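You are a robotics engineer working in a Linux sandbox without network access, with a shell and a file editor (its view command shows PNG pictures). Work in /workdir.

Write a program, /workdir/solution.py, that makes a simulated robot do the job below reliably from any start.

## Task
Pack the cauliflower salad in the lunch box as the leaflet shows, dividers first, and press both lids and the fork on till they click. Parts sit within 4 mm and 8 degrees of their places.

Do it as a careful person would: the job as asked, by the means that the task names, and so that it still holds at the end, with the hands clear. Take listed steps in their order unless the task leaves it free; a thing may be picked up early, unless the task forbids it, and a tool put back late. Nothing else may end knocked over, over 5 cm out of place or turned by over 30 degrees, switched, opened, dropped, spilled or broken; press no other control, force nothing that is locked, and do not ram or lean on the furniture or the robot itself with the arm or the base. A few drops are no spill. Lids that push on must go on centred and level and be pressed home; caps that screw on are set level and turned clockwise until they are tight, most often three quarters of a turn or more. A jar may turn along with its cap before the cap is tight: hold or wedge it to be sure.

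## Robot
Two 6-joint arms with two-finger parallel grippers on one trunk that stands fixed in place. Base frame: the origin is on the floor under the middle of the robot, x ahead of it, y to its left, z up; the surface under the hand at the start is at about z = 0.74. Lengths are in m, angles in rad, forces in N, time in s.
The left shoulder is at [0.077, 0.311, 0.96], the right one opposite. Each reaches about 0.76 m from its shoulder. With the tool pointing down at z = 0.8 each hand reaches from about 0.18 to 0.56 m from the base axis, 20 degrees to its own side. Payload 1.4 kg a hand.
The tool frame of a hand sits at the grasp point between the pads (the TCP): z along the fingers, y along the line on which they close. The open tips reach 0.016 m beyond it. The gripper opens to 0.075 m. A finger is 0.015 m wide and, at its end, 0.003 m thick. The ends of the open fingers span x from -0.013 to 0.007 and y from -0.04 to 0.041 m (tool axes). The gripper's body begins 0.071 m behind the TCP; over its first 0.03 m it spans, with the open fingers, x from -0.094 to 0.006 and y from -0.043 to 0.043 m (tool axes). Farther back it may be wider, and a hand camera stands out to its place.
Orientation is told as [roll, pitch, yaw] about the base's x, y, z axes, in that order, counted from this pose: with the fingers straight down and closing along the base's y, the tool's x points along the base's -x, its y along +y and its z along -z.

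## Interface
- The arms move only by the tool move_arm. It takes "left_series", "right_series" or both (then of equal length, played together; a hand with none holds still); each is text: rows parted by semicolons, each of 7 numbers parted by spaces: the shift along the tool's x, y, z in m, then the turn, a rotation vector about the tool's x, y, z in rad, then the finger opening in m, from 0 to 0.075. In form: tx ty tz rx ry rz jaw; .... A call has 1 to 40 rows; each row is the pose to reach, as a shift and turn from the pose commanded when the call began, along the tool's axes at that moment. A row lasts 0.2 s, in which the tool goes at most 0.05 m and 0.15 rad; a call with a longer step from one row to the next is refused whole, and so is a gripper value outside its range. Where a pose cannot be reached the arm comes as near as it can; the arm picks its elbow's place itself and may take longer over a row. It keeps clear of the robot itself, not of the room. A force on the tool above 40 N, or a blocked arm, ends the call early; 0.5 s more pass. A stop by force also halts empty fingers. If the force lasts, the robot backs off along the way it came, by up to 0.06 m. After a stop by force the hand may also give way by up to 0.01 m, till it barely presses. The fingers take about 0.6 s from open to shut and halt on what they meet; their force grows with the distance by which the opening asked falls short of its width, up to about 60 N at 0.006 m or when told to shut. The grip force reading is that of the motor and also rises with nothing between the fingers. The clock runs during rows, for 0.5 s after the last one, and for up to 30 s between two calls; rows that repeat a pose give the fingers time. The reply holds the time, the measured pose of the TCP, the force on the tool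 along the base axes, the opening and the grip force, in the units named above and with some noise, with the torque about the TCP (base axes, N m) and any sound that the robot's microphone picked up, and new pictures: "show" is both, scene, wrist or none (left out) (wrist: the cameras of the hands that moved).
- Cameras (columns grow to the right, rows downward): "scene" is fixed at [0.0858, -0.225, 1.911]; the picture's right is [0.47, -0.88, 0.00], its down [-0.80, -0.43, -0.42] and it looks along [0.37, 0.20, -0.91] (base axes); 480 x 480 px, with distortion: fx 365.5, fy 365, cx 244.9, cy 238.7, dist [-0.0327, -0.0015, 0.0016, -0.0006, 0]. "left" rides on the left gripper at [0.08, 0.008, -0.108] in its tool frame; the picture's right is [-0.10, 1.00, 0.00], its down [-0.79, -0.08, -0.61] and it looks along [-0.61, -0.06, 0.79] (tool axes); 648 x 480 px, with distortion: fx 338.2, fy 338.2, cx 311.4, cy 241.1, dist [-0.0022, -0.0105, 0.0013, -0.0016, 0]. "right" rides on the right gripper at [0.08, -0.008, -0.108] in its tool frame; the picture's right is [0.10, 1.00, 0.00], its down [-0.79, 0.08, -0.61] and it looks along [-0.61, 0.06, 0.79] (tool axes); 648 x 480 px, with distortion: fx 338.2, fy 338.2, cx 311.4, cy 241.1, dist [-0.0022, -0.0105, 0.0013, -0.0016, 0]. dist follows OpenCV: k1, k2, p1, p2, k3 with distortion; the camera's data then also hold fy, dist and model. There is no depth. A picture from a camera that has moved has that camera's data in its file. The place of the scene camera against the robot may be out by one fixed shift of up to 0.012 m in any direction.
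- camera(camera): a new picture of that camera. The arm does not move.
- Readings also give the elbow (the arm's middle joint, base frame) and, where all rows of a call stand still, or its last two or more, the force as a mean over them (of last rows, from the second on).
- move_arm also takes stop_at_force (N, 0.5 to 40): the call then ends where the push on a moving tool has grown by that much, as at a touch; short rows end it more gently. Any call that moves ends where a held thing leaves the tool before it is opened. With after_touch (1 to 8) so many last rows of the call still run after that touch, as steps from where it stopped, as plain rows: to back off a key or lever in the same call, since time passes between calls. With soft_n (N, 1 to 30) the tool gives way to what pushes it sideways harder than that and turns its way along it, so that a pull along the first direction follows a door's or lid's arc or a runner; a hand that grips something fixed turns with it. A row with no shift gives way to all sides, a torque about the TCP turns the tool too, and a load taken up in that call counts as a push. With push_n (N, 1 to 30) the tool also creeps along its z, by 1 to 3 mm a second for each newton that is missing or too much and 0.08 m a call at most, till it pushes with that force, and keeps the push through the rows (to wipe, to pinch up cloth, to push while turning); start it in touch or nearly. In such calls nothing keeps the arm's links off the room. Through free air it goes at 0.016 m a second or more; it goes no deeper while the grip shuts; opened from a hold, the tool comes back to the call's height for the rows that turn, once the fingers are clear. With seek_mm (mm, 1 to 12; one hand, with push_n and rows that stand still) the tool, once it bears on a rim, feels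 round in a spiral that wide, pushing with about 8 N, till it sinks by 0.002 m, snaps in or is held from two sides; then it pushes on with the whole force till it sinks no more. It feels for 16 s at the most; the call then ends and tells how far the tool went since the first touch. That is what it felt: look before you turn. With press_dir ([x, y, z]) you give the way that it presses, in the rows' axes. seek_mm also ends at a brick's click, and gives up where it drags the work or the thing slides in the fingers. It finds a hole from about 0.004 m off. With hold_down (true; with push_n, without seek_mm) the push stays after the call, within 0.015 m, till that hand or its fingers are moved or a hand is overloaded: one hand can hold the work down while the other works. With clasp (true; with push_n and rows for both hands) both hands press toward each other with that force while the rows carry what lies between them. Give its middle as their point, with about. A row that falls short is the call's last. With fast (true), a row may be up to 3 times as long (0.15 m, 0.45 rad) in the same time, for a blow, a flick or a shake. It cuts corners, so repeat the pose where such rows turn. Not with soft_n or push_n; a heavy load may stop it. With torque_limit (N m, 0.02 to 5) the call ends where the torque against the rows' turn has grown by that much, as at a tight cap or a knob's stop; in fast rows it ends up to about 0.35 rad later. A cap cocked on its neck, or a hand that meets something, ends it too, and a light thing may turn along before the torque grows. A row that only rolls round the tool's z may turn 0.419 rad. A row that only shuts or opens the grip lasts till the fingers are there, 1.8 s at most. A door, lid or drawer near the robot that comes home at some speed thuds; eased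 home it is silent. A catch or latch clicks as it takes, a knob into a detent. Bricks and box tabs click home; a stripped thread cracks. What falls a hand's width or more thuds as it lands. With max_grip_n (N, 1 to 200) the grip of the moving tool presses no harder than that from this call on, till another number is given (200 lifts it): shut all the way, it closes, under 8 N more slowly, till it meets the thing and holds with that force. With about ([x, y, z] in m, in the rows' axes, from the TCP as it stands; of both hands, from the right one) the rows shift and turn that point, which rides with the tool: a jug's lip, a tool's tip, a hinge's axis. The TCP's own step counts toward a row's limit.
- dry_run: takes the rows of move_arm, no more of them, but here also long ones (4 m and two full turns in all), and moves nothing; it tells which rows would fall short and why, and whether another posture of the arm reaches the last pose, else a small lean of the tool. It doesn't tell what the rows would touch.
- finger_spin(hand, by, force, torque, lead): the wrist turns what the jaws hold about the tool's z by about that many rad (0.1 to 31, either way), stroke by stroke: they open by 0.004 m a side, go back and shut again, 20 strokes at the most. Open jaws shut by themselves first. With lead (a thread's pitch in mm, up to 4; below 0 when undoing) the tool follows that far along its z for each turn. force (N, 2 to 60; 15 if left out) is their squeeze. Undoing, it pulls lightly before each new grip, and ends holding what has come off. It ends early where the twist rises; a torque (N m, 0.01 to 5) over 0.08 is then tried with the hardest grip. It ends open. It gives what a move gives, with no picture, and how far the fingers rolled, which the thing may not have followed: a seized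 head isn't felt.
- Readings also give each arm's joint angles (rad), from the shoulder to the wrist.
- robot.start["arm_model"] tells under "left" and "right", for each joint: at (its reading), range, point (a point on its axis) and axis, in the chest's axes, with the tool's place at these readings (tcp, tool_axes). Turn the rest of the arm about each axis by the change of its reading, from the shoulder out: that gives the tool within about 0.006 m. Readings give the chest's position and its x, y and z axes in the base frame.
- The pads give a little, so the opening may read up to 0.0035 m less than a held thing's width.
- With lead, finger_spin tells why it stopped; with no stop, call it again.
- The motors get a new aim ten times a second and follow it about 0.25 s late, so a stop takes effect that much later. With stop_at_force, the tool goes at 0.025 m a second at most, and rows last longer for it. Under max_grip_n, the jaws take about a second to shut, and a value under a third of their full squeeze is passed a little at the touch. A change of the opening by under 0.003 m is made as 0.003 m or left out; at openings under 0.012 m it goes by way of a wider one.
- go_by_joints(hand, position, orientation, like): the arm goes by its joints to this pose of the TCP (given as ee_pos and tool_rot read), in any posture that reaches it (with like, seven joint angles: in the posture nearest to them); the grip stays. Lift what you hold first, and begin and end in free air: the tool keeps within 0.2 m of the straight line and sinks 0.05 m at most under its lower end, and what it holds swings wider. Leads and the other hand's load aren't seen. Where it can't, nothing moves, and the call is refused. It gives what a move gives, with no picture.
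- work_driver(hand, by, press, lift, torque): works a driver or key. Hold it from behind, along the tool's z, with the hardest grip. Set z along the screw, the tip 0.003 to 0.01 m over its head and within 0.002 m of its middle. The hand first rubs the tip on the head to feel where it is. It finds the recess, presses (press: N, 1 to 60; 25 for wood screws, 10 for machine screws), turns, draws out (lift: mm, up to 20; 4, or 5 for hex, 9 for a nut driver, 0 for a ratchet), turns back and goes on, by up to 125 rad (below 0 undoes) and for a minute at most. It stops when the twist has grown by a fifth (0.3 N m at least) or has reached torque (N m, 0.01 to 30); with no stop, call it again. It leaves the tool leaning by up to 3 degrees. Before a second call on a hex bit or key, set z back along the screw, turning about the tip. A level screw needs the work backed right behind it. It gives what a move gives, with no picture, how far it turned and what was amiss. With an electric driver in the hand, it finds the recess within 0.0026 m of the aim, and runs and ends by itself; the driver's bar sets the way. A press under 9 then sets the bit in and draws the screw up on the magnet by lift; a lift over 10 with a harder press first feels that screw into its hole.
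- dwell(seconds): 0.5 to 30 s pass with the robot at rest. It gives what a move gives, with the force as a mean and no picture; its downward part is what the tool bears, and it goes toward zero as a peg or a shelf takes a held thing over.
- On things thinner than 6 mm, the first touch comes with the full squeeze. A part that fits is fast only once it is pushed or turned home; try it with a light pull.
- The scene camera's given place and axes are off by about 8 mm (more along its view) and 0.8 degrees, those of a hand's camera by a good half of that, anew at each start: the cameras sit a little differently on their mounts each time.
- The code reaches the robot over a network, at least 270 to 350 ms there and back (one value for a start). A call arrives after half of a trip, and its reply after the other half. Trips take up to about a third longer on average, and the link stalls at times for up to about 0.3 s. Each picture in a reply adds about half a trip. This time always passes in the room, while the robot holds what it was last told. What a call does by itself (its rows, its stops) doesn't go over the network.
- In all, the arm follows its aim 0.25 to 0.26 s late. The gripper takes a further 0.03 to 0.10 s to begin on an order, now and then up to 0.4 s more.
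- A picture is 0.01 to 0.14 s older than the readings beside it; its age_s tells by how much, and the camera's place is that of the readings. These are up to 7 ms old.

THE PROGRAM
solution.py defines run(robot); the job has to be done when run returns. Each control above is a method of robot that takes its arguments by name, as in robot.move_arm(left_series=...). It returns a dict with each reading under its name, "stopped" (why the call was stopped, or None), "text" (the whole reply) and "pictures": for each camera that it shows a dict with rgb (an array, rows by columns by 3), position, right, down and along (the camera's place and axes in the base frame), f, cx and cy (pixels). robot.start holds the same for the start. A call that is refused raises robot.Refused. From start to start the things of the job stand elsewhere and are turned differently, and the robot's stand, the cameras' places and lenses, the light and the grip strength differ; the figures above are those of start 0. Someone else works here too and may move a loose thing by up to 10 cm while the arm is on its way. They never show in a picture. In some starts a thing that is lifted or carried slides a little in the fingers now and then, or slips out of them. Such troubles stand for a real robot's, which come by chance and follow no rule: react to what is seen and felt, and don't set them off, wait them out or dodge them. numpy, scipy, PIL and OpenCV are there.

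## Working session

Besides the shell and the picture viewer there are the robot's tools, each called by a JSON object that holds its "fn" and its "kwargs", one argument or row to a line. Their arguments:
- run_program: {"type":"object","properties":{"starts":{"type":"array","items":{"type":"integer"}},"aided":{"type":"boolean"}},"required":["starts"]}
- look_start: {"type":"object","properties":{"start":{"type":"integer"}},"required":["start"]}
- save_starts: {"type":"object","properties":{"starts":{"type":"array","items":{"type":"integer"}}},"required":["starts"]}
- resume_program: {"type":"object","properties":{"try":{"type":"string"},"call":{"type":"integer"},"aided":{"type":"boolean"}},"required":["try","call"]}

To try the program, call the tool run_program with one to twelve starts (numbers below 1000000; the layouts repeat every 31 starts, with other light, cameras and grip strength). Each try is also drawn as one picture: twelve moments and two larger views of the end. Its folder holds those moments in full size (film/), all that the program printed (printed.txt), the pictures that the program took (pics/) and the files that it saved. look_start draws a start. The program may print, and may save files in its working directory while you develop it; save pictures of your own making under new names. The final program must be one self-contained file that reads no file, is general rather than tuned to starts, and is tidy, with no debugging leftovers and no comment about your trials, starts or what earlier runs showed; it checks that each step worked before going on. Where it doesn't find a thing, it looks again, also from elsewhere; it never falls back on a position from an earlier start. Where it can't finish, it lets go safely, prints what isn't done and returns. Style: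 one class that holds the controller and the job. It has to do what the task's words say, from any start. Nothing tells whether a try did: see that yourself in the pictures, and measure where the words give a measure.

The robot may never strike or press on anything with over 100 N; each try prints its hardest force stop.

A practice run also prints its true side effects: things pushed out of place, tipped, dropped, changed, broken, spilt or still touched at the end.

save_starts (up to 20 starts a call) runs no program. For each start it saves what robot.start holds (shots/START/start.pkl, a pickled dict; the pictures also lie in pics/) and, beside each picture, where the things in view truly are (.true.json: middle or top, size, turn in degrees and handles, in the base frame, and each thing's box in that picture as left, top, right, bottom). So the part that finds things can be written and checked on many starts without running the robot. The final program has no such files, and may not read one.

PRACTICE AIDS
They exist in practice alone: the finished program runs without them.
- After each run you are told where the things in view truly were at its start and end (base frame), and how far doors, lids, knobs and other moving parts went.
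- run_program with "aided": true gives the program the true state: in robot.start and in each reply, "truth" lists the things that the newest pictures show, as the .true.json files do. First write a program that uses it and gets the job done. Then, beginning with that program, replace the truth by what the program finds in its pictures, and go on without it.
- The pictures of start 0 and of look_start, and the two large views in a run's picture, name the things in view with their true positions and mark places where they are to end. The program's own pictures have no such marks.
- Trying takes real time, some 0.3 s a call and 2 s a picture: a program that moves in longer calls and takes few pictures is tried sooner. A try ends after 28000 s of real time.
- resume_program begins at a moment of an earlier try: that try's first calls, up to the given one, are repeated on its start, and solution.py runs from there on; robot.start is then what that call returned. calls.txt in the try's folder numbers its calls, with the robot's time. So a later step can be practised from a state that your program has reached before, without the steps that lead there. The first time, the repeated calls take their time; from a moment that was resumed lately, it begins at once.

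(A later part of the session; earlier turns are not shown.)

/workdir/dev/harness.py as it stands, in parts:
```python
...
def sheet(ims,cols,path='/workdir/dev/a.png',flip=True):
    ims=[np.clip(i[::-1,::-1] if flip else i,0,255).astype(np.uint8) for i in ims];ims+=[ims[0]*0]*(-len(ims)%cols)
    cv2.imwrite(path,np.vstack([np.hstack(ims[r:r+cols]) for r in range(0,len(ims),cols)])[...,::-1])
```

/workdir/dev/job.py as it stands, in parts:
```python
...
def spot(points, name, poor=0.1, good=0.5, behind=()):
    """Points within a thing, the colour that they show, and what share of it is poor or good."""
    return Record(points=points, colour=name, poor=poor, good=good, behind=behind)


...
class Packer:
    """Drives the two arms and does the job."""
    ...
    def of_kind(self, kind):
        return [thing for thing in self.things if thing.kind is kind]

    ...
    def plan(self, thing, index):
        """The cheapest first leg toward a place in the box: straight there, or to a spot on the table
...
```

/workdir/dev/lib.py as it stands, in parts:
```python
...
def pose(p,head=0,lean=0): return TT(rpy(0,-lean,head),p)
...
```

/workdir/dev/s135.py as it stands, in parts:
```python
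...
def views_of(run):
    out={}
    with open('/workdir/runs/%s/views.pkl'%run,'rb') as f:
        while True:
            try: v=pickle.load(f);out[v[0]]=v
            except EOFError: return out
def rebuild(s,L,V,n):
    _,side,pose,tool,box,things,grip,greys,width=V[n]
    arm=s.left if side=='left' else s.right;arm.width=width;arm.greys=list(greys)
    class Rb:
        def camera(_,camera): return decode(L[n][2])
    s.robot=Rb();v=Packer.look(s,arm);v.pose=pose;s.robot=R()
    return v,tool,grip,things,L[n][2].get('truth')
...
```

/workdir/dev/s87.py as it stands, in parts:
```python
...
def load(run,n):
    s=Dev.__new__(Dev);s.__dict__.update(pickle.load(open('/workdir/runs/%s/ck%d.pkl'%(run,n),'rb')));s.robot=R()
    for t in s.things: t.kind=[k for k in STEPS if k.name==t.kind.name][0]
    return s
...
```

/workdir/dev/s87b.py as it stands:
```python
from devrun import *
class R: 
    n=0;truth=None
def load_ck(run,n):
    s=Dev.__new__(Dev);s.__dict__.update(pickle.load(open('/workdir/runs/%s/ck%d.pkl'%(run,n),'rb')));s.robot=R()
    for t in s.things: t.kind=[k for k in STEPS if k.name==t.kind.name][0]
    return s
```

{"fn": "run_program", "kwargs": {
  "starts": [223,228,222,248,251,255,257,259,261,263,264,265],
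  "aided": true
}}

```text
start 223: the program ran to its end; ended at 1949 s after 782 calls; force stops 0; side effects: none; picture: runs/057_start223/film.png
truly, at the start (base frame, m): lunch box middle [0.503, -0.028, 0.765], turned -90.0 degrees; divider middle [0.37, -0.288, 0.767], turned -106.0 degrees; divider middle [0.412, -0.3, 0.767], turned -106.0 degrees; raw floret middle [0.519, 0.147, 0.757], turned 176.0 degrees; raw floret middle [0.523, 0.408, 0.765], turned -91.0 degrees; raw floret middle [0.624, 0.383, 0.765], turned 4.0 degrees; raw floret middle [0.333, 0.22, 0.757], turned -58.0 degrees; raw floret middle [0.556, 0.481, 0.757], turned -166.0 degrees; raw floret middle [0.341, 0.153, 0.757], turned -92.0 degrees; cucumber chunk middle [0.41, 0.467, 0.752], turned 3.0 degrees; cucumber chunk middle [0.61, 0.302, 0.76], turned -89.0 degrees; cucumber chunk middle [0.677, 0.253, 0.758], turned 116.0 degrees; sweet corn cup middle [0.417, 0.142, 0.759], turned -59.0 degrees; dressing pot middle [0.365, 0.296, 0.758], turned -157.0 degrees; dressing pot lid middle [0.365, 0.373, 0.746], turned 2.0 degrees; lunch box lid middle [0.555, -0.399, 0.754], turned -94.0 degrees
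truly, at the end (base frame, m): lunch box middle [0.502, -0.026, 0.765], turned -89.0 degrees; divider middle [0.504, -0.072, 0.766], turned -179.0 degrees; divider middle [0.503, -0.016, 0.766], turned -179.0 degrees; raw floret middle [0.552, 0.063, 0.761], turned 87.0 degrees; raw floret middle [0.501, 0.062, 0.761], turned -179.0 degrees; raw floret middle [0.45, 0.014, 0.761], turned -100.0 degrees; raw floret middle [0.449, 0.062, 0.761], turned -106.0 degrees; raw floret middle [0.501, 0.011, 0.761], turned 29.0 degrees; raw floret middle [0.554, 0.015, 0.761], turned -122.0 degrees; cucumber chunk middle [0.504, -0.045, 0.756], turned -148.0 degrees; cucumber chunk middle [0.454, -0.043, 0.756], turned -12.0 degrees; cucumber chunk middle [0.553, -0.042, 0.756], turned -153.0 degrees; sweet corn cup middle [0.464, -0.108, 0.763], turned 31.0 degrees; dressing pot middle [0.543, -0.106, 0.762], turned -81.0 degrees; dressing pot lid middle [0.543, -0.106, 0.778], turned -177.0 degrees; lunch box lid middle [0.502, -0.026, 0.797], turned -89.0 degrees
{'NO PLAN': 1, 'SLIDE': 2, 'SURVEY': 1, 'STUDY': 3}
781 DONE fork
The lunch box is packed and shut, with the fork on it.
782 END 1738 95

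start 228: the program ran to its end; ended at 1632 s after 679 calls; force stops 0; side effects: none; picture: runs/057_start228/film.png
truly, at the start (base frame, m): lunch box middle [0.386, 0.027, 0.765], turned -94.0 degrees; divider middle [0.248, -0.19, 0.767], turned -103.0 degrees; divider middle [0.291, -0.2, 0.767], turned -103.0 degrees; raw floret middle [0.372, 0.433, 0.765], turned -90.0 degrees; raw floret middle [0.393, 0.524, 0.757], turned -62.0 degrees; raw floret middle [0.471, 0.532, 0.757], turned -43.0 degrees; raw floret middle [0.45, 0.344, 0.765], turned 66.0 degrees; raw floret middle [0.361, 0.205, 0.757], turned 174.0 degrees; raw floret middle [0.455, 0.191, 0.757], turned -79.0 degrees; cucumber chunk middle [0.274, 0.33, 0.752], turned 4.0 degrees; cucumber chunk middle [0.442, 0.262, 0.76], turned 106.0 degrees; cucumber chunk middle [0.558, 0.281, 0.76], turned -119.0 degrees; sweet corn cup middle [0.278, 0.227, 0.759], turned -90.0 degrees; dressing pot middle [0.251, 0.16, 0.758], turned 106.0 degrees; dressing pot lid middle [0.283, 0.416, 0.746], turned -128.0 degrees; lunch box lid middle [0.448, -0.364, 0.754], turned -91.0 degrees
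truly, at the end (base frame, m): lunch box middle [0.384, 0.027, 0.765], turned -94.0 degrees; divider middle [0.381, -0.019, 0.766], turned 176.0 degrees; divider middle [0.384, 0.038, 0.766], turned 176.0 degrees; raw floret middle [0.336, 0.069, 0.761], turned -50.0 degrees; raw floret middle [0.392, 0.115, 0.761], turned -154.0 degrees; raw floret middle [0.387, 0.065, 0.761], turned -137.0 degrees; raw floret middle [0.437, 0.061, 0.761], turned 80.0 degrees; raw floret middle [0.441, 0.112, 0.761], turned -69.0 degrees; cucumber chunk middle [0.381, 0.009, 0.756], turned -176.0 degrees; cucumber chunk middle [0.432, 0.006, 0.756], turned 12.0 degrees; cucumber chunk middle [0.33, 0.013, 0.756], turned -172.0 degrees; sweet corn cup middle [0.34, -0.051, 0.763], turned 176.0 degrees; dressing pot middle [0.417, -0.057, 0.762], turned 123.0 degrees; dressing pot lid middle [0.417, -0.057, 0.778], turned -145.0 degrees; lunch box lid middle [0.384, 0.027, 0.797], turned -94.0 degrees; picnic fork middle [0.384, 0.021, 0.812], turned -94.0 degrees
{'PICK FAILED': 1, 'SURVEY': 1, 'STUDY': 3}
678 DONE fork
The lunch box is packed and shut, with the fork on it.
679 END 1517 74

start 222: the program ran to its end; ended at 1984 s after 816 calls; force stops 0; side effects: none; picture: runs/057_start222/film.png
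truly, at the start (base frame, m): lunch box middle [0.445, -0.113, 0.765], turned -89.0 degrees; divider middle [0.304, -0.335, 0.767], turned -80.0 degrees; divider middle [0.347, -0.328, 0.767], turned -80.0 degrees; raw floret middle [0.434, 0.432, 0.757], turned -111.0 degrees; raw floret middle [0.485, 0.097, 0.757], turned -22.0 degrees; raw floret middle [0.567, 0.428, 0.757], turned -31.0 degrees; raw floret middle [0.585, 0.348, 0.765], turned 93.0 degrees; raw floret middle [0.498, 0.257, 0.765], turned 98.0 degrees; raw floret middle [0.605, 0.267, 0.765], turned -140.0 degrees; cucumber chunk middle [0.401, 0.219, 0.76], turned -81.0 degrees; cucumber chunk middle [0.32, 0.434, 0.752], turned -177.0 degrees; cucumber chunk middle [0.4, 0.064, 0.752], turned 63.0 degrees; sweet corn cup middle [0.309, 0.003, 0.759], turned -121.0 degrees; dressing pot middle [0.318, 0.221, 0.758], turned -123.0 degrees; dressing pot lid middle [0.323, 0.321, 0.746], turned -53.0 degrees; lunch box lid middle [0.51, -0.488, 0.754], turned 80.0 degrees
truly, at the end (base frame, m): lunch box middle [0.443, -0.111, 0.765], turned -89.0 degrees; divider middle [0.444, -0.157, 0.766], turned -179.0 degrees; divider middle [0.443, -0.1, 0.766], turned -179.0 degrees; raw floret middle [0.442, -0.023, 0.761], turned 158.0 degrees; raw floret middle [0.492, -0.022, 0.761], turned 8.0 degrees; raw floret middle [0.442, -0.071, 0.761], turned -120.0 degrees; raw floret middle [0.392, -0.073, 0.761], turned -13.0 degrees; raw floret middle [0.493, -0.073, 0.761], turned -48.0 degrees; raw floret middle [0.391, -0.022, 0.761], turned -57.0 degrees; cucumber chunk middle [0.393, -0.129, 0.756], turned -36.0 degrees; sweet corn cup middle [0.405, -0.193, 0.763], turned -30.0 degrees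; dressing pot middle [0.483, -0.193, 0.762], turned 119.0 degrees; dressing pot lid middle [0.483, -0.193, 0.778], turned -8.0 degrees; lunch box lid middle [0.443, -0.111, 0.797], turned 91.0 degrees; picnic fork middle [0.444, -0.117, 0.812], turned -89.0 degrees; divider rack middle [0.33, -0.331, 0.748], turned -81.0 degrees
{'PICK FAILED': 1, 'SURVEY': 1, 'STUDY': 5}
815 DONE fork
The lunch box is packed and shut, with the fork on it.
816 END 1777 85

start 248: the program ran to its end; ended at 2191 s after 895 calls; force stops 0; side effects: none; picture: runs/057_start248/film.png
truly, at the start (base frame, m): lunch box middle [0.498, -0.164, 0.765], turned -95.0 degrees; divider middle [0.393, -0.415, 0.767], turned -89.0 degrees; divider middle [0.437, -0.414, 0.767], turned -89.0 degrees; raw floret middle [0.479, 0.011, 0.757], turned 40.0 degrees; raw floret middle [0.44, 0.287, 0.765], turned -91.0 degrees; raw floret middle [0.376, 0.167, 0.757], turned -109.0 degrees; raw floret middle [0.5, 0.384, 0.757], turned 34.0 degrees; raw floret middle [0.548, 0.207, 0.765], turned 98.0 degrees; raw floret middle [0.38, 0.013, 0.757], turned -163.0 degrees; cucumber chunk middle [0.639, 0.374, 0.752], turned -89.0 degrees; cucumber chunk middle [0.668, 0.283, 0.759], turned -31.0 degrees; cucumber chunk middle [0.624, 0.131, 0.76], turned -28.0 degrees; sweet corn cup middle [0.362, 0.093, 0.759], turned 11.0 degrees; dressing pot middle [0.349, 0.384, 0.758], turned -80.0 degrees; dressing pot lid middle [0.367, 0.252, 0.746], turned -86.0 degrees; lunch box lid middle [0.584, -0.487, 0.754], turned -90.0 degrees
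truly, at the end (base frame, m): lunch box middle [0.499, -0.163, 0.765], turned -95.0 degrees; divider middle [0.495, -0.209, 0.766], turned -5.0 degrees; divider middle [0.5, -0.153, 0.766], turned -5.0 degrees; raw floret middle [0.558, -0.08, 0.761], turned 78.0 degrees; raw floret middle [0.452, -0.12, 0.761], turned 174.0 degrees; raw floret middle [0.502, -0.123, 0.761], turned -113.0 degrees; raw floret middle [0.507, -0.074, 0.761], turned -106.0 degrees; raw floret middle [0.456, -0.07, 0.761], turned -165.0 degrees; raw floret middle [0.554, -0.128, 0.761], turned -167.0 degrees; cucumber chunk middle [0.498, -0.18, 0.756], turned -6.0 degrees; cucumber chunk middle [0.447, -0.176, 0.756], turned 52.0 degrees; cucumber chunk middle [0.549, -0.184, 0.756], turned 121.0 degrees; sweet corn cup middle [0.453, -0.241, 0.763], turned 94.0 degrees; dressing pot middle [0.53, -0.248, 0.762], turned -173.0 degrees; dressing pot lid middle [0.53, -0.248, 0.778], turned 27.0 degrees; lunch box lid middle [0.499, -0.163, 0.797], turned -95.0 degrees
{'PUT FAILED': 1, 'PICK FAILED': 2, 'SURVEY': 1, 'out of reach': 1, 'left the tool': 1, 'STUDY': 6}
894 DONE fork
The lunch box is packed and shut, with the fork on it.
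895 END 1949 89

start 251: the program ran to its end; ended at 2096 s after 843 calls; force stops 1, the hardest at 40 N; side effects: none; picture: runs/057_start251/film.png
truly, at the start (base frame, m): lunch box middle [0.439, -0.107, 0.765], turned -96.0 degrees; divider middle [0.311, -0.358, 0.767], turned -91.0 degrees; divider middle [0.355, -0.358, 0.767], turned -91.0 degrees; raw floret middle [0.422, 0.333, 0.765], turned -90.0 degrees; raw floret middle [0.476, 0.169, 0.765], turned 92.0 degrees; raw floret middle [0.574, 0.333, 0.765], turned 4.0 degrees; raw floret middle [0.595, 0.216, 0.765], turned 97.0 degrees; raw floret middle [0.498, 0.257, 0.765], turned 98.0 degrees; raw floret middle [0.48, 0.073, 0.757], turned -131.0 degrees; cucumber chunk middle [0.297, 0.024, 0.752], turned -170.0 degrees; cucumber chunk middle [0.329, 0.419, 0.752], turned -144.0 degrees; cucumber chunk middle [0.545, 0.421, 0.752], turned -2.0 degrees; sweet corn cup middle [0.309, 0.114, 0.759], turned -125.0 degrees; dressing pot middle [0.318, 0.207, 0.758], turned -103.0 degrees; dressing pot lid middle [0.319, 0.282, 0.746], turned 93.0 degrees; lunch box lid middle [0.523, -0.444, 0.754], turned -92.0 degrees
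truly, at the end (base frame, m): lunch box middle [0.44, -0.111, 0.765], turned -97.0 degrees; divider middle [0.435, -0.156, 0.766], turned 173.0 degrees; divider middle [0.442, -0.1, 0.766], turned 173.0 degrees; raw floret middle [0.395, -0.066, 0.761], turned -52.0 degrees; raw floret middle [0.494, -0.078, 0.761], turned 99.0 degrees; raw floret middle [0.449, -0.023, 0.761], turned -46.0 degrees; raw floret middle [0.444, -0.072, 0.761], turned 1.0 degrees; raw floret middle [0.4, -0.017, 0.761], turned -92.0 degrees; raw floret middle [0.5, -0.028, 0.761], turned 117.0 degrees; cucumber chunk middle [0.487, -0.131, 0.756], turned -146.0 degrees; cucumber chunk middle [0.437, -0.126, 0.756], turned 74.0 degrees; cucumber chunk middle [0.386, -0.12, 0.756], turned 142.0 degrees; sweet corn cup middle [0.392, -0.187, 0.763], turned -176.0 degrees; dressing pot middle [0.469, -0.195, 0.762], turned -79.0 degrees; dressing pot lid middle [0.469, -0.195, 0.778], turned -170.0 degrees; lunch box lid middle [0.44, -0.111, 0.797], turned -97.0 degrees
{'PICK FAILED': 1, 'SURVEY': 1, 'left the tool': 1, 'passed its limit': 1, 'STUDY': 4}
842 DONE fork
The lunch box is packed and shut, with the fork on it.
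843 END 1860 93

start 255: the program ran to its end; ended at 2246 s after 968 calls; force stops 0; side effects: none; picture: runs/057_start255/film.png
truly, at the start (base frame, m): lunch box middle [0.553, 0.072, 0.765], turned -90.0 degrees; divider middle [0.412, -0.215, 0.767], turned -103.0 degrees; divider middle [0.455, -0.225, 0.767], turned -103.0 degrees; raw floret middle [0.522, 0.483, 0.765], turned -90.0 degrees; raw floret middle [0.704, 0.39, 0.765], turned 101.0 degrees; raw floret middle [0.674, 0.483, 0.765], turned 4.0 degrees; raw floret middle [0.443, 0.569, 0.757], turned 85.0 degrees; raw floret middle [0.592, 0.583, 0.757], turned -68.0 degrees; raw floret middle [0.48, 0.232, 0.757], turned -24.0 degrees; cucumber chunk middle [0.497, 0.418, 0.76], turned -10.0 degrees; cucumber chunk middle [0.462, 0.502, 0.752], turned 157.0 degrees; cucumber chunk middle [0.593, 0.255, 0.752], turned -61.0 degrees; sweet corn cup middle [0.402, 0.234, 0.759], turned 11.0 degrees; dressing pot middle [0.423, 0.397, 0.758], turned 93.0 degrees; dressing pot lid middle [0.363, 0.515, 0.746], turned -149.0 degrees; lunch box lid middle [0.642, -0.277, 0.754], turned -89.0 degrees
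truly, at the end (base frame, m): lunch box middle [0.563, 0.085, 0.765], turned -90.0 degrees; divider middle [0.563, 0.039, 0.766], turned 180.0 degrees; divider middle [0.563, 0.095, 0.766], turned 180.0 degrees; raw floret middle [0.613, 0.125, 0.761], turned -62.0 degrees; raw floret middle [0.564, 0.124, 0.761], turned 149.0 degrees; raw floret middle [0.513, 0.173, 0.761], turned 154.0 degrees; raw floret middle [0.562, 0.174, 0.761], turned -65.0 degrees; raw floret middle [0.51, 0.126, 0.761], turned -83.0 degrees; raw floret middle [0.613, 0.172, 0.761], turned -8.0 degrees; cucumber chunk middle [0.513, 0.066, 0.756], turned -177.0 degrees; cucumber chunk middle [0.565, 0.068, 0.756], turned 113.0 degrees; cucumber chunk middle [0.613, 0.068, 0.756], turned -136.0 degrees; sweet corn cup middle [0.523, 0.004, 0.763], turned -49.0 degrees; dressing pot middle [0.602, 0.003, 0.762], turned 115.0 degrees; dressing pot lid middle [0.602, 0.003, 0.778], turned -16.0 degrees; lunch box lid middle [0.563, 0.085, 0.797], turned -90.0 degrees
{'PUT FAILED': 1, 'PICK FAILED': 2, 'NO PLAN': 1, 'STRAIGHTEN': 1, 'SLIDE': 1, 'SURVEY': 1, 'left the tool': 1, 'STUDY': 5}
967 DONE fork
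The lunch box is packed and shut, with the fork on it.
968 END 2090 105

start 257: the program ran to its end; ended at 1951 s after 811 calls; force stops 0; side effects: none; picture: runs/057_start257/film.png
truly, at the start (base frame, m): lunch box middle [0.444, -0.075, 0.765], turned -92.0 degrees; divider middle [0.322, -0.309, 0.767], turned -87.0 degrees; divider middle [0.366, -0.307, 0.767], turned -87.0 degrees; raw floret middle [0.282, 0.125, 0.757], turned 12.0 degrees; raw floret middle [0.495, 0.426, 0.757], turned -126.0 degrees; raw floret middle [0.601, 0.427, 0.757], turned 18.0 degrees; raw floret middle [0.453, 0.175, 0.765], turned 165.0 degrees; raw floret middle [0.3, 0.354, 0.757], turned 115.0 degrees; raw floret middle [0.573, 0.268, 0.765], turned -30.0 degrees; cucumber chunk middle [0.539, 0.179, 0.76], turned -47.0 degrees; cucumber chunk middle [0.607, 0.177, 0.76], turned -102.0 degrees; cucumber chunk middle [0.491, 0.097, 0.752], turned 21.0 degrees; sweet corn cup middle [0.294, -0.032, 0.759], turned -121.0 degrees; dressing pot middle [0.353, 0.096, 0.758], turned -63.0 degrees; dressing pot lid middle [0.31, 0.217, 0.746], turned 87.0 degrees; lunch box lid middle [0.498, -0.461, 0.754], turned -89.0 degrees
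truly, at the end (base frame, m): lunch box middle [0.444, -0.071, 0.765], turned -92.0 degrees; divider middle [0.443, -0.118, 0.766], turned 178.0 degrees; divider middle [0.444, -0.061, 0.766], turned 178.0 degrees; raw floret middle [0.497, -0.033, 0.761], turned -169.0 degrees; raw floret middle [0.448, 0.017, 0.761], turned 143.0 degrees; raw floret middle [0.445, -0.032, 0.761], turned -61.0 degrees; raw floret middle [0.496, 0.017, 0.761], turned -1.0 degrees; raw floret middle [0.395, -0.031, 0.761], turned 157.0 degrees; raw floret middle [0.397, 0.02, 0.761], turned 164.0 degrees; cucumber chunk middle [0.394, -0.089, 0.756], turned -94.0 degrees; cucumber chunk middle [0.444, -0.091, 0.756], turned -43.0 degrees; cucumber chunk middle [0.493, -0.091, 0.756], turned -9.0 degrees; sweet corn cup middle [0.403, -0.151, 0.763], turned -33.0 degrees; dressing pot lid middle [0.481, -0.155, 0.778], turned 100.0 degrees; lunch box lid middle [0.444, -0.071, 0.797], turned -92.0 degrees; picnic fork middle [0.444, -0.077, 0.812], turned -92.0 degrees
{'NO PLAN': 1, 'SURVEY': 1, 'out of reach': 1, 'STUDY': 3}
810 DONE fork
The lunch box is packed and shut, with the fork on it.
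811 END 1767 88

start 259: the program ran to its end; ended at 1821 s after 768 calls; force stops 0; side effects: none; picture: runs/057_start259/film.png
truly, at the start (base frame, m): lunch box middle [0.386, 0.027, 0.765], turned -94.0 degrees; divider middle [0.248, -0.19, 0.767], turned -103.0 degrees; divider middle [0.291, -0.2, 0.767], turned -103.0 degrees; raw floret middle [0.372, 0.433, 0.765], turned -90.0 degrees; raw floret middle [0.393, 0.524, 0.757], turned -62.0 degrees; raw floret middle [0.471, 0.532, 0.757], turned -43.0 degrees; raw floret middle [0.45, 0.344, 0.765], turned 65.0 degrees; raw floret middle [0.361, 0.205, 0.757], turned 174.0 degrees; raw floret middle [0.455, 0.19, 0.757], turned -79.0 degrees; cucumber chunk middle [0.274, 0.33, 0.752], turned 4.0 degrees; cucumber chunk middle [0.442, 0.262, 0.76], turned 106.0 degrees; cucumber chunk middle [0.558, 0.281, 0.76], turned -119.0 degrees; sweet corn cup middle [0.278, 0.227, 0.759], turned -90.0 degrees; dressing pot middle [0.251, 0.159, 0.758], turned 106.0 degrees; dressing pot lid middle [0.284, 0.416, 0.746], turned -128.0 degrees; lunch box lid middle [0.448, -0.364, 0.754], turned -91.0 degrees
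truly, at the end (base frame, m): lunch box middle [0.385, 0.027, 0.765], turned -94.0 degrees; divider middle [0.382, -0.018, 0.766], turned 176.0 degrees; divider middle [0.386, 0.038, 0.766], turned 176.0 degrees; raw floret middle [0.336, 0.07, 0.761], turned -50.0 degrees; raw floret middle [0.391, 0.116, 0.761], turned -156.0 degrees; raw floret middle [0.388, 0.067, 0.761], turned -137.0 degrees; raw floret middle [0.339, 0.12, 0.761], turned -57.0 degrees; raw floret middle [0.438, 0.062, 0.761], turned 34.0 degrees; raw floret middle [0.442, 0.113, 0.761], turned -68.0 degrees; cucumber chunk middle [0.383, 0.011, 0.756], turned -165.0 degrees; cucumber chunk middle [0.434, 0.009, 0.756], turned 12.0 degrees; cucumber chunk middle [0.333, 0.014, 0.756], turned -169.0 degrees; sweet corn cup middle [0.34, -0.051, 0.763], turned 177.0 degrees; dressing pot middle [0.417, -0.056, 0.762], turned 102.0 degrees; dressing pot lid middle [0.417, -0.056, 0.778], turned -41.0 degrees; lunch box lid middle [0.385, 0.027, 0.797], turned -94.0 degrees
{'NO PLAN': 1, 'SLIDE': 2, 'SURVEY': 1, 'STUDY': 4}
767 DONE fork
The lunch box is packed and shut, with the fork on it.
768 END 1639 86

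start 261: the program ran to its end; ended at 1716 s after 691 calls; force stops 0; side effects: none; picture: runs/057_start261/film.png
truly, at the start (base frame, m): lunch box middle [0.404, -0.027, 0.765], turned -89.0 degrees; divider middle [0.248, -0.328, 0.767], turned -73.0 degrees; divider middle [0.29, -0.315, 0.767], turned -73.0 degrees; raw floret middle [0.344, 0.481, 0.757], turned -83.0 degrees; raw floret middle [0.345, 0.13, 0.757], turned 5.0 degrees; raw floret middle [0.524, 0.383, 0.765], turned 4.0 degrees; raw floret middle [0.437, 0.491, 0.757], turned 14.0 degrees; raw floret middle [0.541, 0.467, 0.757], turned -4.0 degrees; raw floret middle [0.255, 0.268, 0.757], turned 167.0 degrees; cucumber chunk middle [0.364, 0.2, 0.76], turned 145.0 degrees; cucumber chunk middle [0.513, 0.311, 0.76], turned -70.0 degrees; cucumber chunk middle [0.295, 0.195, 0.752], turned -86.0 degrees; sweet corn cup middle [0.26, 0.117, 0.759], turned 177.0 degrees; dressing pot middle [0.224, 0.193, 0.758], turned -168.0 degrees; dressing pot lid middle [0.265, 0.365, 0.746], turned 15.0 degrees; lunch box lid middle [0.486, -0.394, 0.754], turned -93.0 degrees
truly, at the end (base frame, m): lunch box middle [0.398, -0.026, 0.765], turned -88.0 degrees; divider middle [0.4, -0.072, 0.766], turned 2.0 degrees; divider middle [0.398, -0.015, 0.766], turned 2.0 degrees; raw floret middle [0.346, 0.012, 0.761], turned -36.0 degrees; raw floret middle [0.446, 0.064, 0.761], turned -173.0 degrees; raw floret middle [0.342, 0.061, 0.761], turned 169.0 degrees; raw floret middle [0.396, 0.014, 0.761], turned -75.0 degrees; raw floret middle [0.394, 0.063, 0.761], turned -91.0 degrees; raw floret middle [0.447, 0.014, 0.761], turned 4.0 degrees; cucumber chunk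 middle [0.449, -0.041, 0.756], turned 57.0 degrees; cucumber chunk middle [0.347, -0.044, 0.756], turned 126.0 degrees; sweet corn cup middle [0.361, -0.108, 0.763], turned -91.0 degrees; dressing pot lid middle [0.44, -0.106, 0.778], turned 18.0 degrees; lunch box lid middle [0.398, -0.026, 0.797], turned -88.0 degrees; picnic fork middle [0.398, -0.031, 0.812], turned -88.0 degrees; divider rack middle [0.271, -0.321, 0.748], turned -73.0 degrees
{'SURVEY': 1, 'STUDY': 1}
690 DONE fork
The lunch box is packed and shut, with the fork on it.
691 END 1531 67

start 263: the program ran to its end; ended at 2075 s after 904 calls; force stops 0; side effects: none; picture: runs/057_start263/film.png
truly, at the start (base frame, m): lunch box middle [0.503, -0.128, 0.765], turned -90.0 degrees; divider middle [0.368, -0.398, 0.767], turned -70.0 degrees; divider middle [0.409, -0.384, 0.767], turned -70.0 degrees; raw floret middle [0.653, 0.371, 0.757], turned -122.0 degrees; raw floret middle [0.516, 0.288, 0.765], turned -168.0 degrees; raw floret middle [0.47, 0.383, 0.757], turned -42.0 degrees; raw floret middle [0.544, 0.037, 0.757], turned -176.0 degrees; raw floret middle [0.563, 0.379, 0.757], turned 30.0 degrees; raw floret middle [0.428, 0.07, 0.757], turned -174.0 degrees; cucumber chunk middle [0.46, 0.149, 0.76], turned 114.0 degrees; cucumber chunk middle [0.348, 0.118, 0.752], turned -105.0 degrees; cucumber chunk middle [0.589, 0.176, 0.76], turned -146.0 degrees; sweet corn cup middle [0.348, 0.005, 0.759], turned -113.0 degrees; dressing pot middle [0.346, 0.193, 0.758], turned 152.0 degrees; dressing pot lid middle [0.37, 0.349, 0.746], turned 97.0 degrees; lunch box lid middle [0.59, -0.5, 0.754], turned -89.0 degrees
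truly, at the end (base frame, m): lunch box middle [0.5, -0.125, 0.765], turned -89.0 degrees; divider middle [0.502, -0.171, 0.766], turned 1.0 degrees; divider middle [0.501, -0.114, 0.766], turned 1.0 degrees; raw floret middle [0.448, -0.039, 0.761], turned 177.0 degrees; raw floret middle [0.498, -0.038, 0.761], turned -56.0 degrees; raw floret middle [0.55, -0.035, 0.761], turned -159.0 degrees; raw floret middle [0.552, -0.084, 0.761], turned -169.0 degrees; cucumber chunk middle [0.551, -0.139, 0.756], turned -2.0 degrees; cucumber chunk middle [0.451, -0.144, 0.756], turned -10.0 degrees; cucumber chunk middle [0.5, -0.143, 0.756], turned -116.0 degrees; sweet corn cup middle [0.463, -0.207, 0.763], turned -22.0 degrees; dressing pot middle [0.541, -0.206, 0.762], turned 50.0 degrees; dressing pot lid middle [0.541, -0.206, 0.778], turned 119.0 degrees; lunch box lid middle [0.5, -0.125, 0.797], turned -89.0 degrees; picnic fork middle [0.5, -0.131, 0.812], turned -89.0 degrees; divider rack middle [0.39, -0.391, 0.748], turned -70.0 degrees
{'PUT FAILED': 1, 'PICK FAILED': 2, 'NO PLAN': 1, 'SLIDE': 1, 'SURVEY': 1, 'left the tool': 1, 'STUDY': 6}
903 DONE fork
The lunch box is packed and shut, with the fork on it.
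904 END 1894 105

start 264: the program ran to its end; ended at 2391 s after 1016 calls; force stops 0; side effects: lunch fork on the floor; picture: runs/057_start264/film.png
truly, at the start (base frame, m): lunch box middle [0.583, -0.034, 0.765], turned -87.0 degrees; divider middle [0.477, -0.309, 0.767], turned -78.0 degrees; divider middle [0.52, -0.3, 0.767], turned -78.0 degrees; raw floret middle [0.494, 0.479, 0.757], turned -144.0 degrees; raw floret middle [0.708, 0.232, 0.765], turned -12.0 degrees; raw floret middle [0.724, 0.383, 0.765], turned 4.0 degrees; raw floret middle [0.437, 0.086, 0.757], turned 60.0 degrees; raw floret middle [0.648, 0.307, 0.765], turned 98.0 degrees; raw floret middle [0.552, 0.294, 0.765], turned 163.0 degrees; cucumber chunk middle [0.57, 0.134, 0.752], turned -22.0 degrees; cucumber chunk middle [0.515, 0.409, 0.756], turned 178.0 degrees; cucumber chunk middle [0.653, 0.129, 0.752], turned -10.0 degrees; sweet corn cup middle [0.486, 0.182, 0.759], turned -87.0 degrees; dressing pot middle [0.446, 0.262, 0.758], turned 18.0 degrees; dressing pot lid middle [0.44, 0.386, 0.746], turned 124.0 degrees; lunch box lid middle [0.673, -0.415, 0.754], turned -89.0 degrees
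truly, at the end (base frame, m): lunch box middle [0.579, -0.034, 0.765], turned -88.0 degrees; divider middle [0.581, -0.079, 0.766], turned 2.0 degrees; divider middle [0.579, -0.022, 0.766], turned 2.0 degrees; raw floret middle [0.576, 0.054, 0.761], turned 54.0 degrees; raw floret middle [0.627, 0.007, 0.761], turned -39.0 degrees; raw floret middle [0.576, 0.006, 0.761], turned -49.0 degrees; raw floret middle [0.626, 0.056, 0.761], turned -13.0 degrees; raw floret middle [0.527, 0.003, 0.761], turned 56.0 degrees; raw floret middle [0.526, 0.053, 0.761], turned -105.0 degrees; cucumber chunk middle [0.63, -0.047, 0.756], turned -65.0 degrees; cucumber chunk middle [0.58, -0.051, 0.756], turned 147.0 degrees; cucumber chunk middle [0.531, -0.053, 0.756], turned -68.0 degrees; sweet corn cup middle [0.543, -0.116, 0.763], turned 48.0 degrees; dressing pot lid middle [0.622, -0.113, 0.778], turned -64.0 degrees; lunch box lid middle [0.579, -0.034, 0.797], turned -88.0 degrees; picnic fork middle [0.219, -0.303, 0.006], turned -57.0 degrees
{'PUT FAILED': 3, 'PICK FAILED': 2, 'SURVEY': 3, 'left the tool': 1, 'thud': 1, 'STUDY': 7}
Stopped: a fork was not found
Not done: fork
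1016 END 2033 113

start 265: the program ran to its end; ended at 2015 s after 858 calls; force stops 0; side effects: none; picture: runs/057_start265/film.png
truly, at the start (base frame, m): lunch box middle [0.504, -0.026, 0.765], turned -90.0 degrees; divider middle [0.383, -0.244, 0.767], turned -91.0 degrees; divider middle [0.427, -0.245, 0.767], turned -91.0 degrees; raw floret middle [0.472, 0.383, 0.765], turned -90.0 degrees; raw floret middle [0.645, 0.261, 0.765], turned -163.0 degrees; raw floret middle [0.392, 0.431, 0.757], turned 2.0 degrees; raw floret middle [0.518, 0.311, 0.765], turned -43.0 degrees; raw floret middle [0.546, 0.143, 0.757], turned 88.0 degrees; raw floret middle [0.506, 0.225, 0.765], turned -31.0 degrees; cucumber chunk middle [0.357, 0.106, 0.752], turned -62.0 degrees; cucumber chunk middle [0.464, 0.485, 0.752], turned 31.0 degrees; cucumber chunk middle [0.619, 0.436, 0.757], turned -21.0 degrees; sweet corn cup middle [0.352, 0.221, 0.759], turned 134.0 degrees; dressing pot middle [0.465, 0.147, 0.758], turned -92.0 degrees; dressing pot lid middle [0.371, 0.305, 0.746], turned 86.0 degrees; lunch box lid middle [0.561, -0.395, 0.754], turned -94.0 degrees
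truly, at the end (base frame, m): lunch box middle [0.503, -0.027, 0.765], turned -90.0 degrees; divider middle [0.503, -0.073, 0.766], turned -180.0 degrees; divider middle [0.503, -0.016, 0.766], turned -180.0 degrees; raw floret middle [0.503, 0.061, 0.761], turned -180.0 degrees; raw floret middle [0.451, 0.061, 0.761], turned -164.0 degrees; raw floret middle [0.503, 0.016, 0.761], turned -64.0 degrees; raw floret middle [0.45, 0.013, 0.761], turned -72.0 degrees; raw floret middle [0.554, 0.062, 0.761], turned 117.0 degrees; raw floret middle [0.553, 0.012, 0.761], turned -16.0 degrees; cucumber chunk middle [0.553, -0.044, 0.756], turned 28.0 degrees; cucumber chunk middle [0.503, -0.044, 0.756], turned 2.0 degrees; cucumber chunk middle [0.452, -0.045, 0.756], turned -140.0 degrees; sweet corn cup middle [0.464, -0.108, 0.763], turned 180.0 degrees; dressing pot lid middle [0.543, -0.108, 0.778], turned -21.0 degrees; lunch box lid middle [0.503, -0.027, 0.797], turned -90.0 degrees; picnic fork middle [0.503, -0.032, 0.812], turned -90.0 degrees
{'SURVEY': 1, 'out of reach': 1, 'STUDY': 2}
857 DONE fork
The lunch box is packed and shut, with the fork on it.
858 END 1812 80
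```

```bash
cd /workdir/dev; sed -n '/DONE lunch box lid/,$p' ../runs/057_start264/dev.txt | cut -c1-200; echo; grep -n -B6 -A8 "passed its limit" ../runs/057_start251/dev.txt | cut -c1-220
```

```text
817 DONE lunch box lid
817 PICK fork [ 0.449 -0.075] left cost4.1 direct
820   confirm fork 1 sc0.89 seen0.95 d [-2.3, -1.4, 0.1] 
827   down [0.3, -0.8, 2.1] [0.5, 0.3, -0.1] att [-92.0, 30.0, -0.0] F [0.0, -0.0, 3.0]
829   PUT FAILED
829   PUT FAILED
829   PUT FAILED
831   grip sc0.70 seen0.42 w 13.1 d [-0.1, 0.1, 1.0] [-0.1, -0.1, -0.1] 
835   down [-0.2, -0.1, 0.3] [0.1, 0.5, -0.1] att [-90.0, 29.0, 0.0] F [-0.0, -0.0, 3.0]
837 STUDY fork [0.427 0.   ]
843   studied [0.91] 
843 PICK fork [0.426 0.002] left cost2.1 direct
845   confirm fork 1 sc0.91 seen0.84 d [1.2, -0.5, -0.3] 
854   down [0.6, 0.1, 1.3] [0.1, -0.6, -0.2] att [90.0, -22.0, -0.0] F [0.0, -0.0, 3.0]
   ! 856 move_arm ['stopped in row 11 (left hand): the held thing left the tool; the commanded pose is now the measured one']
858   PICK FAILED w 0.0
858 STUDY fork [ 0.431 -0.   ]
865   studied [0.0, 0.14, 0.47, 0.51, 0.52, 0.53, 0.54, 0.67, 0.57, 0.66, 0.64, 0.83] e[-0.4, 0.9, -0.3] t176/180
865 PICK fork [0.45  0.006] left cost21.6 [0.43 0.12]
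868   confirm fork 1 sc0.85 seen0.77 d [1.1, -2.5, 0.2] 
877   down [0.1, -0.4, 0.0] [-1.0, 0.4, -0.5] att [79.0, -22.0, -3.0] F [-6.0, 2.0, 2.0]
882   grip sc0.77 seen0.51 w 13.3 d [-1.0, -0.3, -3.7] [0.1, -0.3, -0.1] e[-0.8, 2.4, 0.7] t76/77
888   down [-0.1, -0.4, 0.0] [0.2, -0.1, 0.1] att [-27.0, 78.0, -36.0] F [-0.0, 1.0, 4.0]
   ! 889 move_arm ['heard: thud, thud, thud']
890 STUDY fork [0.427 0.12 ]
896 SURVEY
915   admit [('fork', 0.15), ('fork', 0.21)] []
935   admit [] []
955   admit [] []
955   missing [('fork', 1)] unsure []
955   studied [0.0, 0.0, 0.0] 
955 SURVEY
975   admit [('fork', 0.21), ('fork', 0.21)] []
995   admit [] []
1015   admit [] []
1015   missing [('fork', 1)] unsure []
Stopped: a fork was not found
Not done: fork
1016 END 2033 113

190-728   let go est[-0.4, -2.2, 1.5] t4 F [5.0, 4.0, 5.0]
191-730 INSPECT 1
192-736   confirm fork 3 sc0.77 seen0.79 d [0.7, -2.2, -0.6] est[0.8, -2.0, -0.6] t2
193-736 PRESS fork
194-739   confirm fork 1 sc0.78 seen0.81 d [-0.1, -0.2, -0.3] est[0.6, -2.3, -0.9] t3
195-746   down [-0.1, -0.0, 4.9] [-1.4, -0.9, 0.5] att [24.0, 6.0, 0.0] F [4.0, 2.0, 8.0]
196:   ! 750 move_arm ['stopped in row 3 (right hand): the force on the tool passed its limit at 40 N (the readings are from after the stop); the commanded pose is now the measured one']
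197-753   pressed 13 False
198-753 STUDY fork [ 0.441 -0.115]
199-759   studied [0.01, 0.0, 0.79, 0.75, 0.67, 0.63, 0.61, 0.72, 0.51, 0.52, 0.49, 0.54, 0.44] est[0.8, -2.8, -1.5] t5
200-759 PICK fork [ 0.442 -0.117] right cost0.0 direct
201-761   confirm fork 1 sc0.99 seen0.36 d [-0.1, 0.9, -0.2] est[0.8, -1.9, -1.7] t4
202-768   down [1.3, 0.8, 2.1] [0.5, -0.6, -0.3] att [84.0, 7.0, -5.0] F [-1.0, -1.0, 2.0]
203-772   grip sc0.97 seen0.37 w 14.3 d [0.0, -0.3, -0.1] [-0.0, -0.2, -0.1] 
204-778   down [-2.0, -0.8, 0.8] [-0.5, 0.2, -0.1] att [83.0, 8.0, -0.0] F [-0.0, 0.0, 3.0]
```

View /workdir/runs/057_start264/film.png

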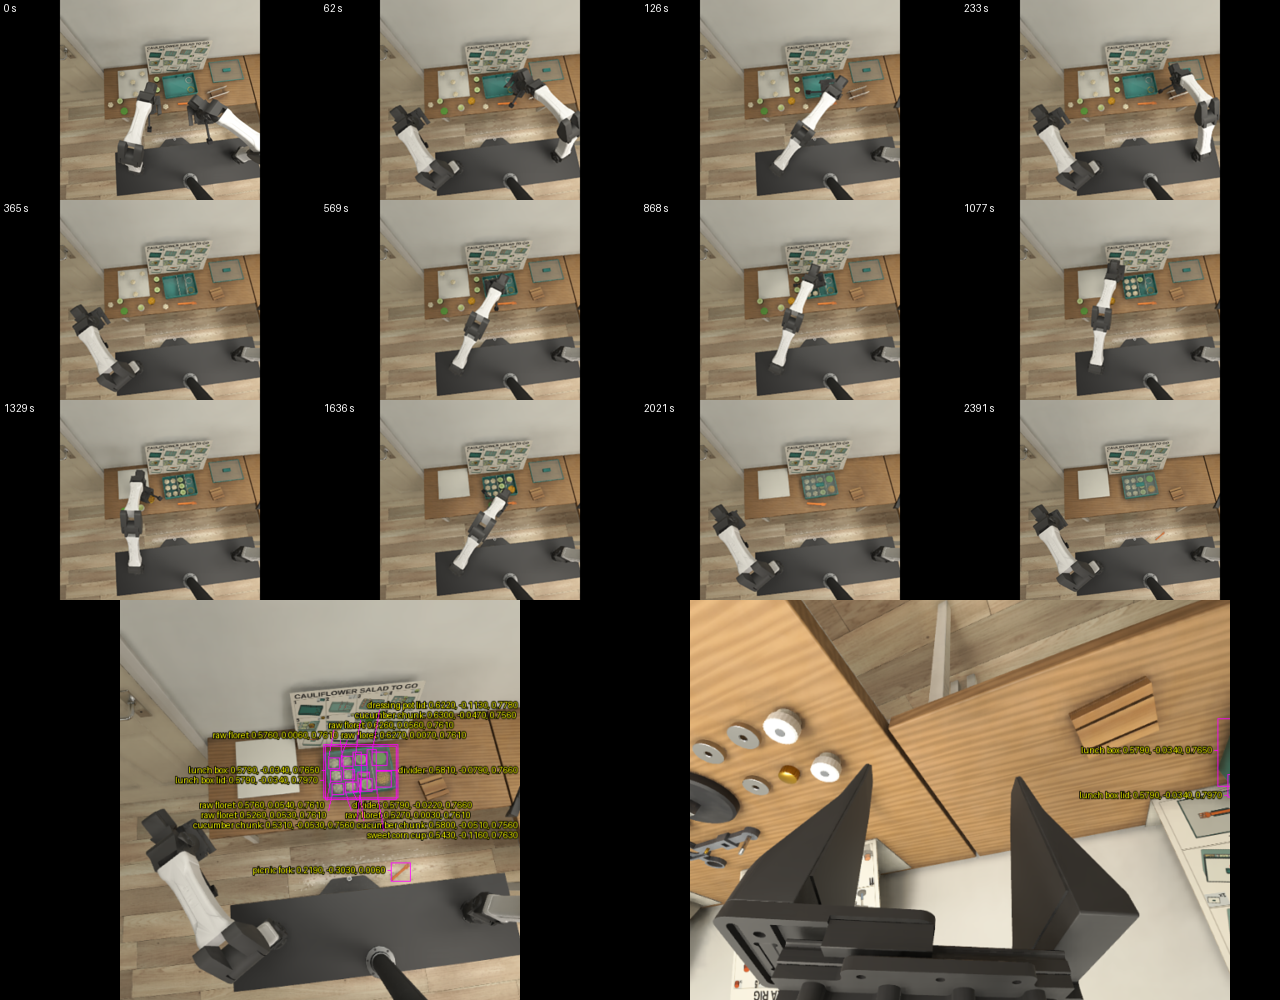

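```bash
cd /workdir/dev; cat > s182.py <<'E'
from s135 import *
import re,glob
run='057_start264';L=load('/workdir/runs/'+run);V=views_of(run)
print([n for n in sorted(V) if 815<n<900])
for n in range(877,892):
    name,kw,r=L[n]
    print(n,name,r.get('time'),r.get('left_ee_pos'),r.get('left_tool_rot'),r.get('left_gripper_width'),[x for x in r['text'].split('\n') if 'heard' in x],[(np.round(t['centre'],3).tolist(),t['tilt']) for t in r.get('truth') or [] if 'fork' in t['name']])
s=load_ck(run,865);print('edge x',s.board[0,3]+TABLE_LOW[0],'box',s.box[:2,3])
f=s.of_kind(FORK)[0];print(f.pose.round(3))
leg=Packer.plan(s,f,0);print(leg.cost,leg.spot.round(3));print(leg.hold.round(3))
ims=[np.ascontiguousarray(np.clip(rebuild(s,L,V,n)[0].image,0,255).astype(np.uint8)) for n in (868,882,892,894) if n in V]
sheet(ims,2)
E
OMP_NUM_THREADS=1 python s182.py
```

```text
[820, 831, 839, 841, 843, 845, 861, 863, 865, 868, 882, 892, 894, 896, 898]
877 move_arm 2043.7 [0.4578, 0.0556, 0.7598] [-0.056, 0.394, 1.342] 0.0189 [] []
878 move_arm 2045.6 [0.4592, 0.0551, 0.7602] [-0.063, 0.394, 1.34] 0.0136 [] []
879 move_arm 2049.2 [0.462, 0.0573, 0.8332] [-0.071, 0.394, 1.339] 0.0136 [] []
880 move_arm 2058.2 [0.4274, 0.0917, 0.9131] [-0.558, -1.166, -0.291] 0.0133 [] []
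881 move_arm 2061.0 [0.4268, 0.0937, 0.9271] [-0.616, -1.356, -0.475] 0.0133 [] []
882 camera None None None None [] [([0.431, 0.067, 0.88], 77)]
883 move_arm 2064.0 [0.427, 0.0903, 0.9105] [-0.605, -1.34, -0.482] 0.0133 [] [([0.432, 0.066, 0.863], 78)]
884 move_arm 2067.1 [0.4247, 0.0883, 0.8904] [-0.584, -1.349, -0.503] 0.0133 [] [([0.431, 0.064, 0.843], 77)]
885 move_arm 2069.9 [0.4256, 0.0882, 0.8686] [-0.586, -1.348, -0.501] 0.0133 [] [([0.432, 0.064, 0.821], 78)]
886 move_arm 2071.4 [0.4262, 0.0878, 0.8698] [-0.571, -1.358, -0.517] 0.0133 [] [([0.433, 0.063, 0.822], 77)]
887 move_arm 2073.0 [0.4252, 0.0881, 0.8684] [-0.571, -1.353, -0.516] 0.0133 [] [([0.432, 0.064, 0.821], 77)]
888 move_arm 2075.3 [0.4254, 0.0879, 0.8585] [-0.564, -1.358, -0.524] 0.0133 [] [([0.432, 0.063, 0.811], 77)]
889 move_arm 2077.4 [0.4254, 0.0882, 0.8588] [-0.569, -1.358, -0.518] 0.0384 ['heard: thud, thud, thud'] [([0.222, -0.212, 0.053], 97)]
890 move_arm 2081.0 [0.4278, 0.0899, 0.934] [-0.548, -1.375, -0.541] 0.0384 [] [([0.219, -0.303, 0.006], 180)]
891 move_arm 2086.1 [0.4138, 0.157, 0.8198] [0.016, -0.578, -1.281] 0.0384 [] [([0.219, -0.303, 0.006], 180)]
edge x 0.3922732545632439 box [ 0.5775 -0.0314]
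[[-0.179 -0.982  0.055  0.45 ]
 [-0.984  0.178 -0.009  0.006]
 [-0.001 -0.056 -0.998  0.752]
 [ 0.     0.     0.     1.   ]]
21.584292908813424 [[-0.     1.     0.     0.427]
 [-1.    -0.     0.     0.12 ]
 [ 0.     0.     1.     0.74 ]
 [ 0.     0.     0.     1.   ]]
[[ 0.925 -0.     0.38  -0.057]
 [ 0.     1.     0.    -0.   ]
 [-0.38  -0.     0.925 -0.01 ]
 [ 0.     0.     0.     1.   ]]
```

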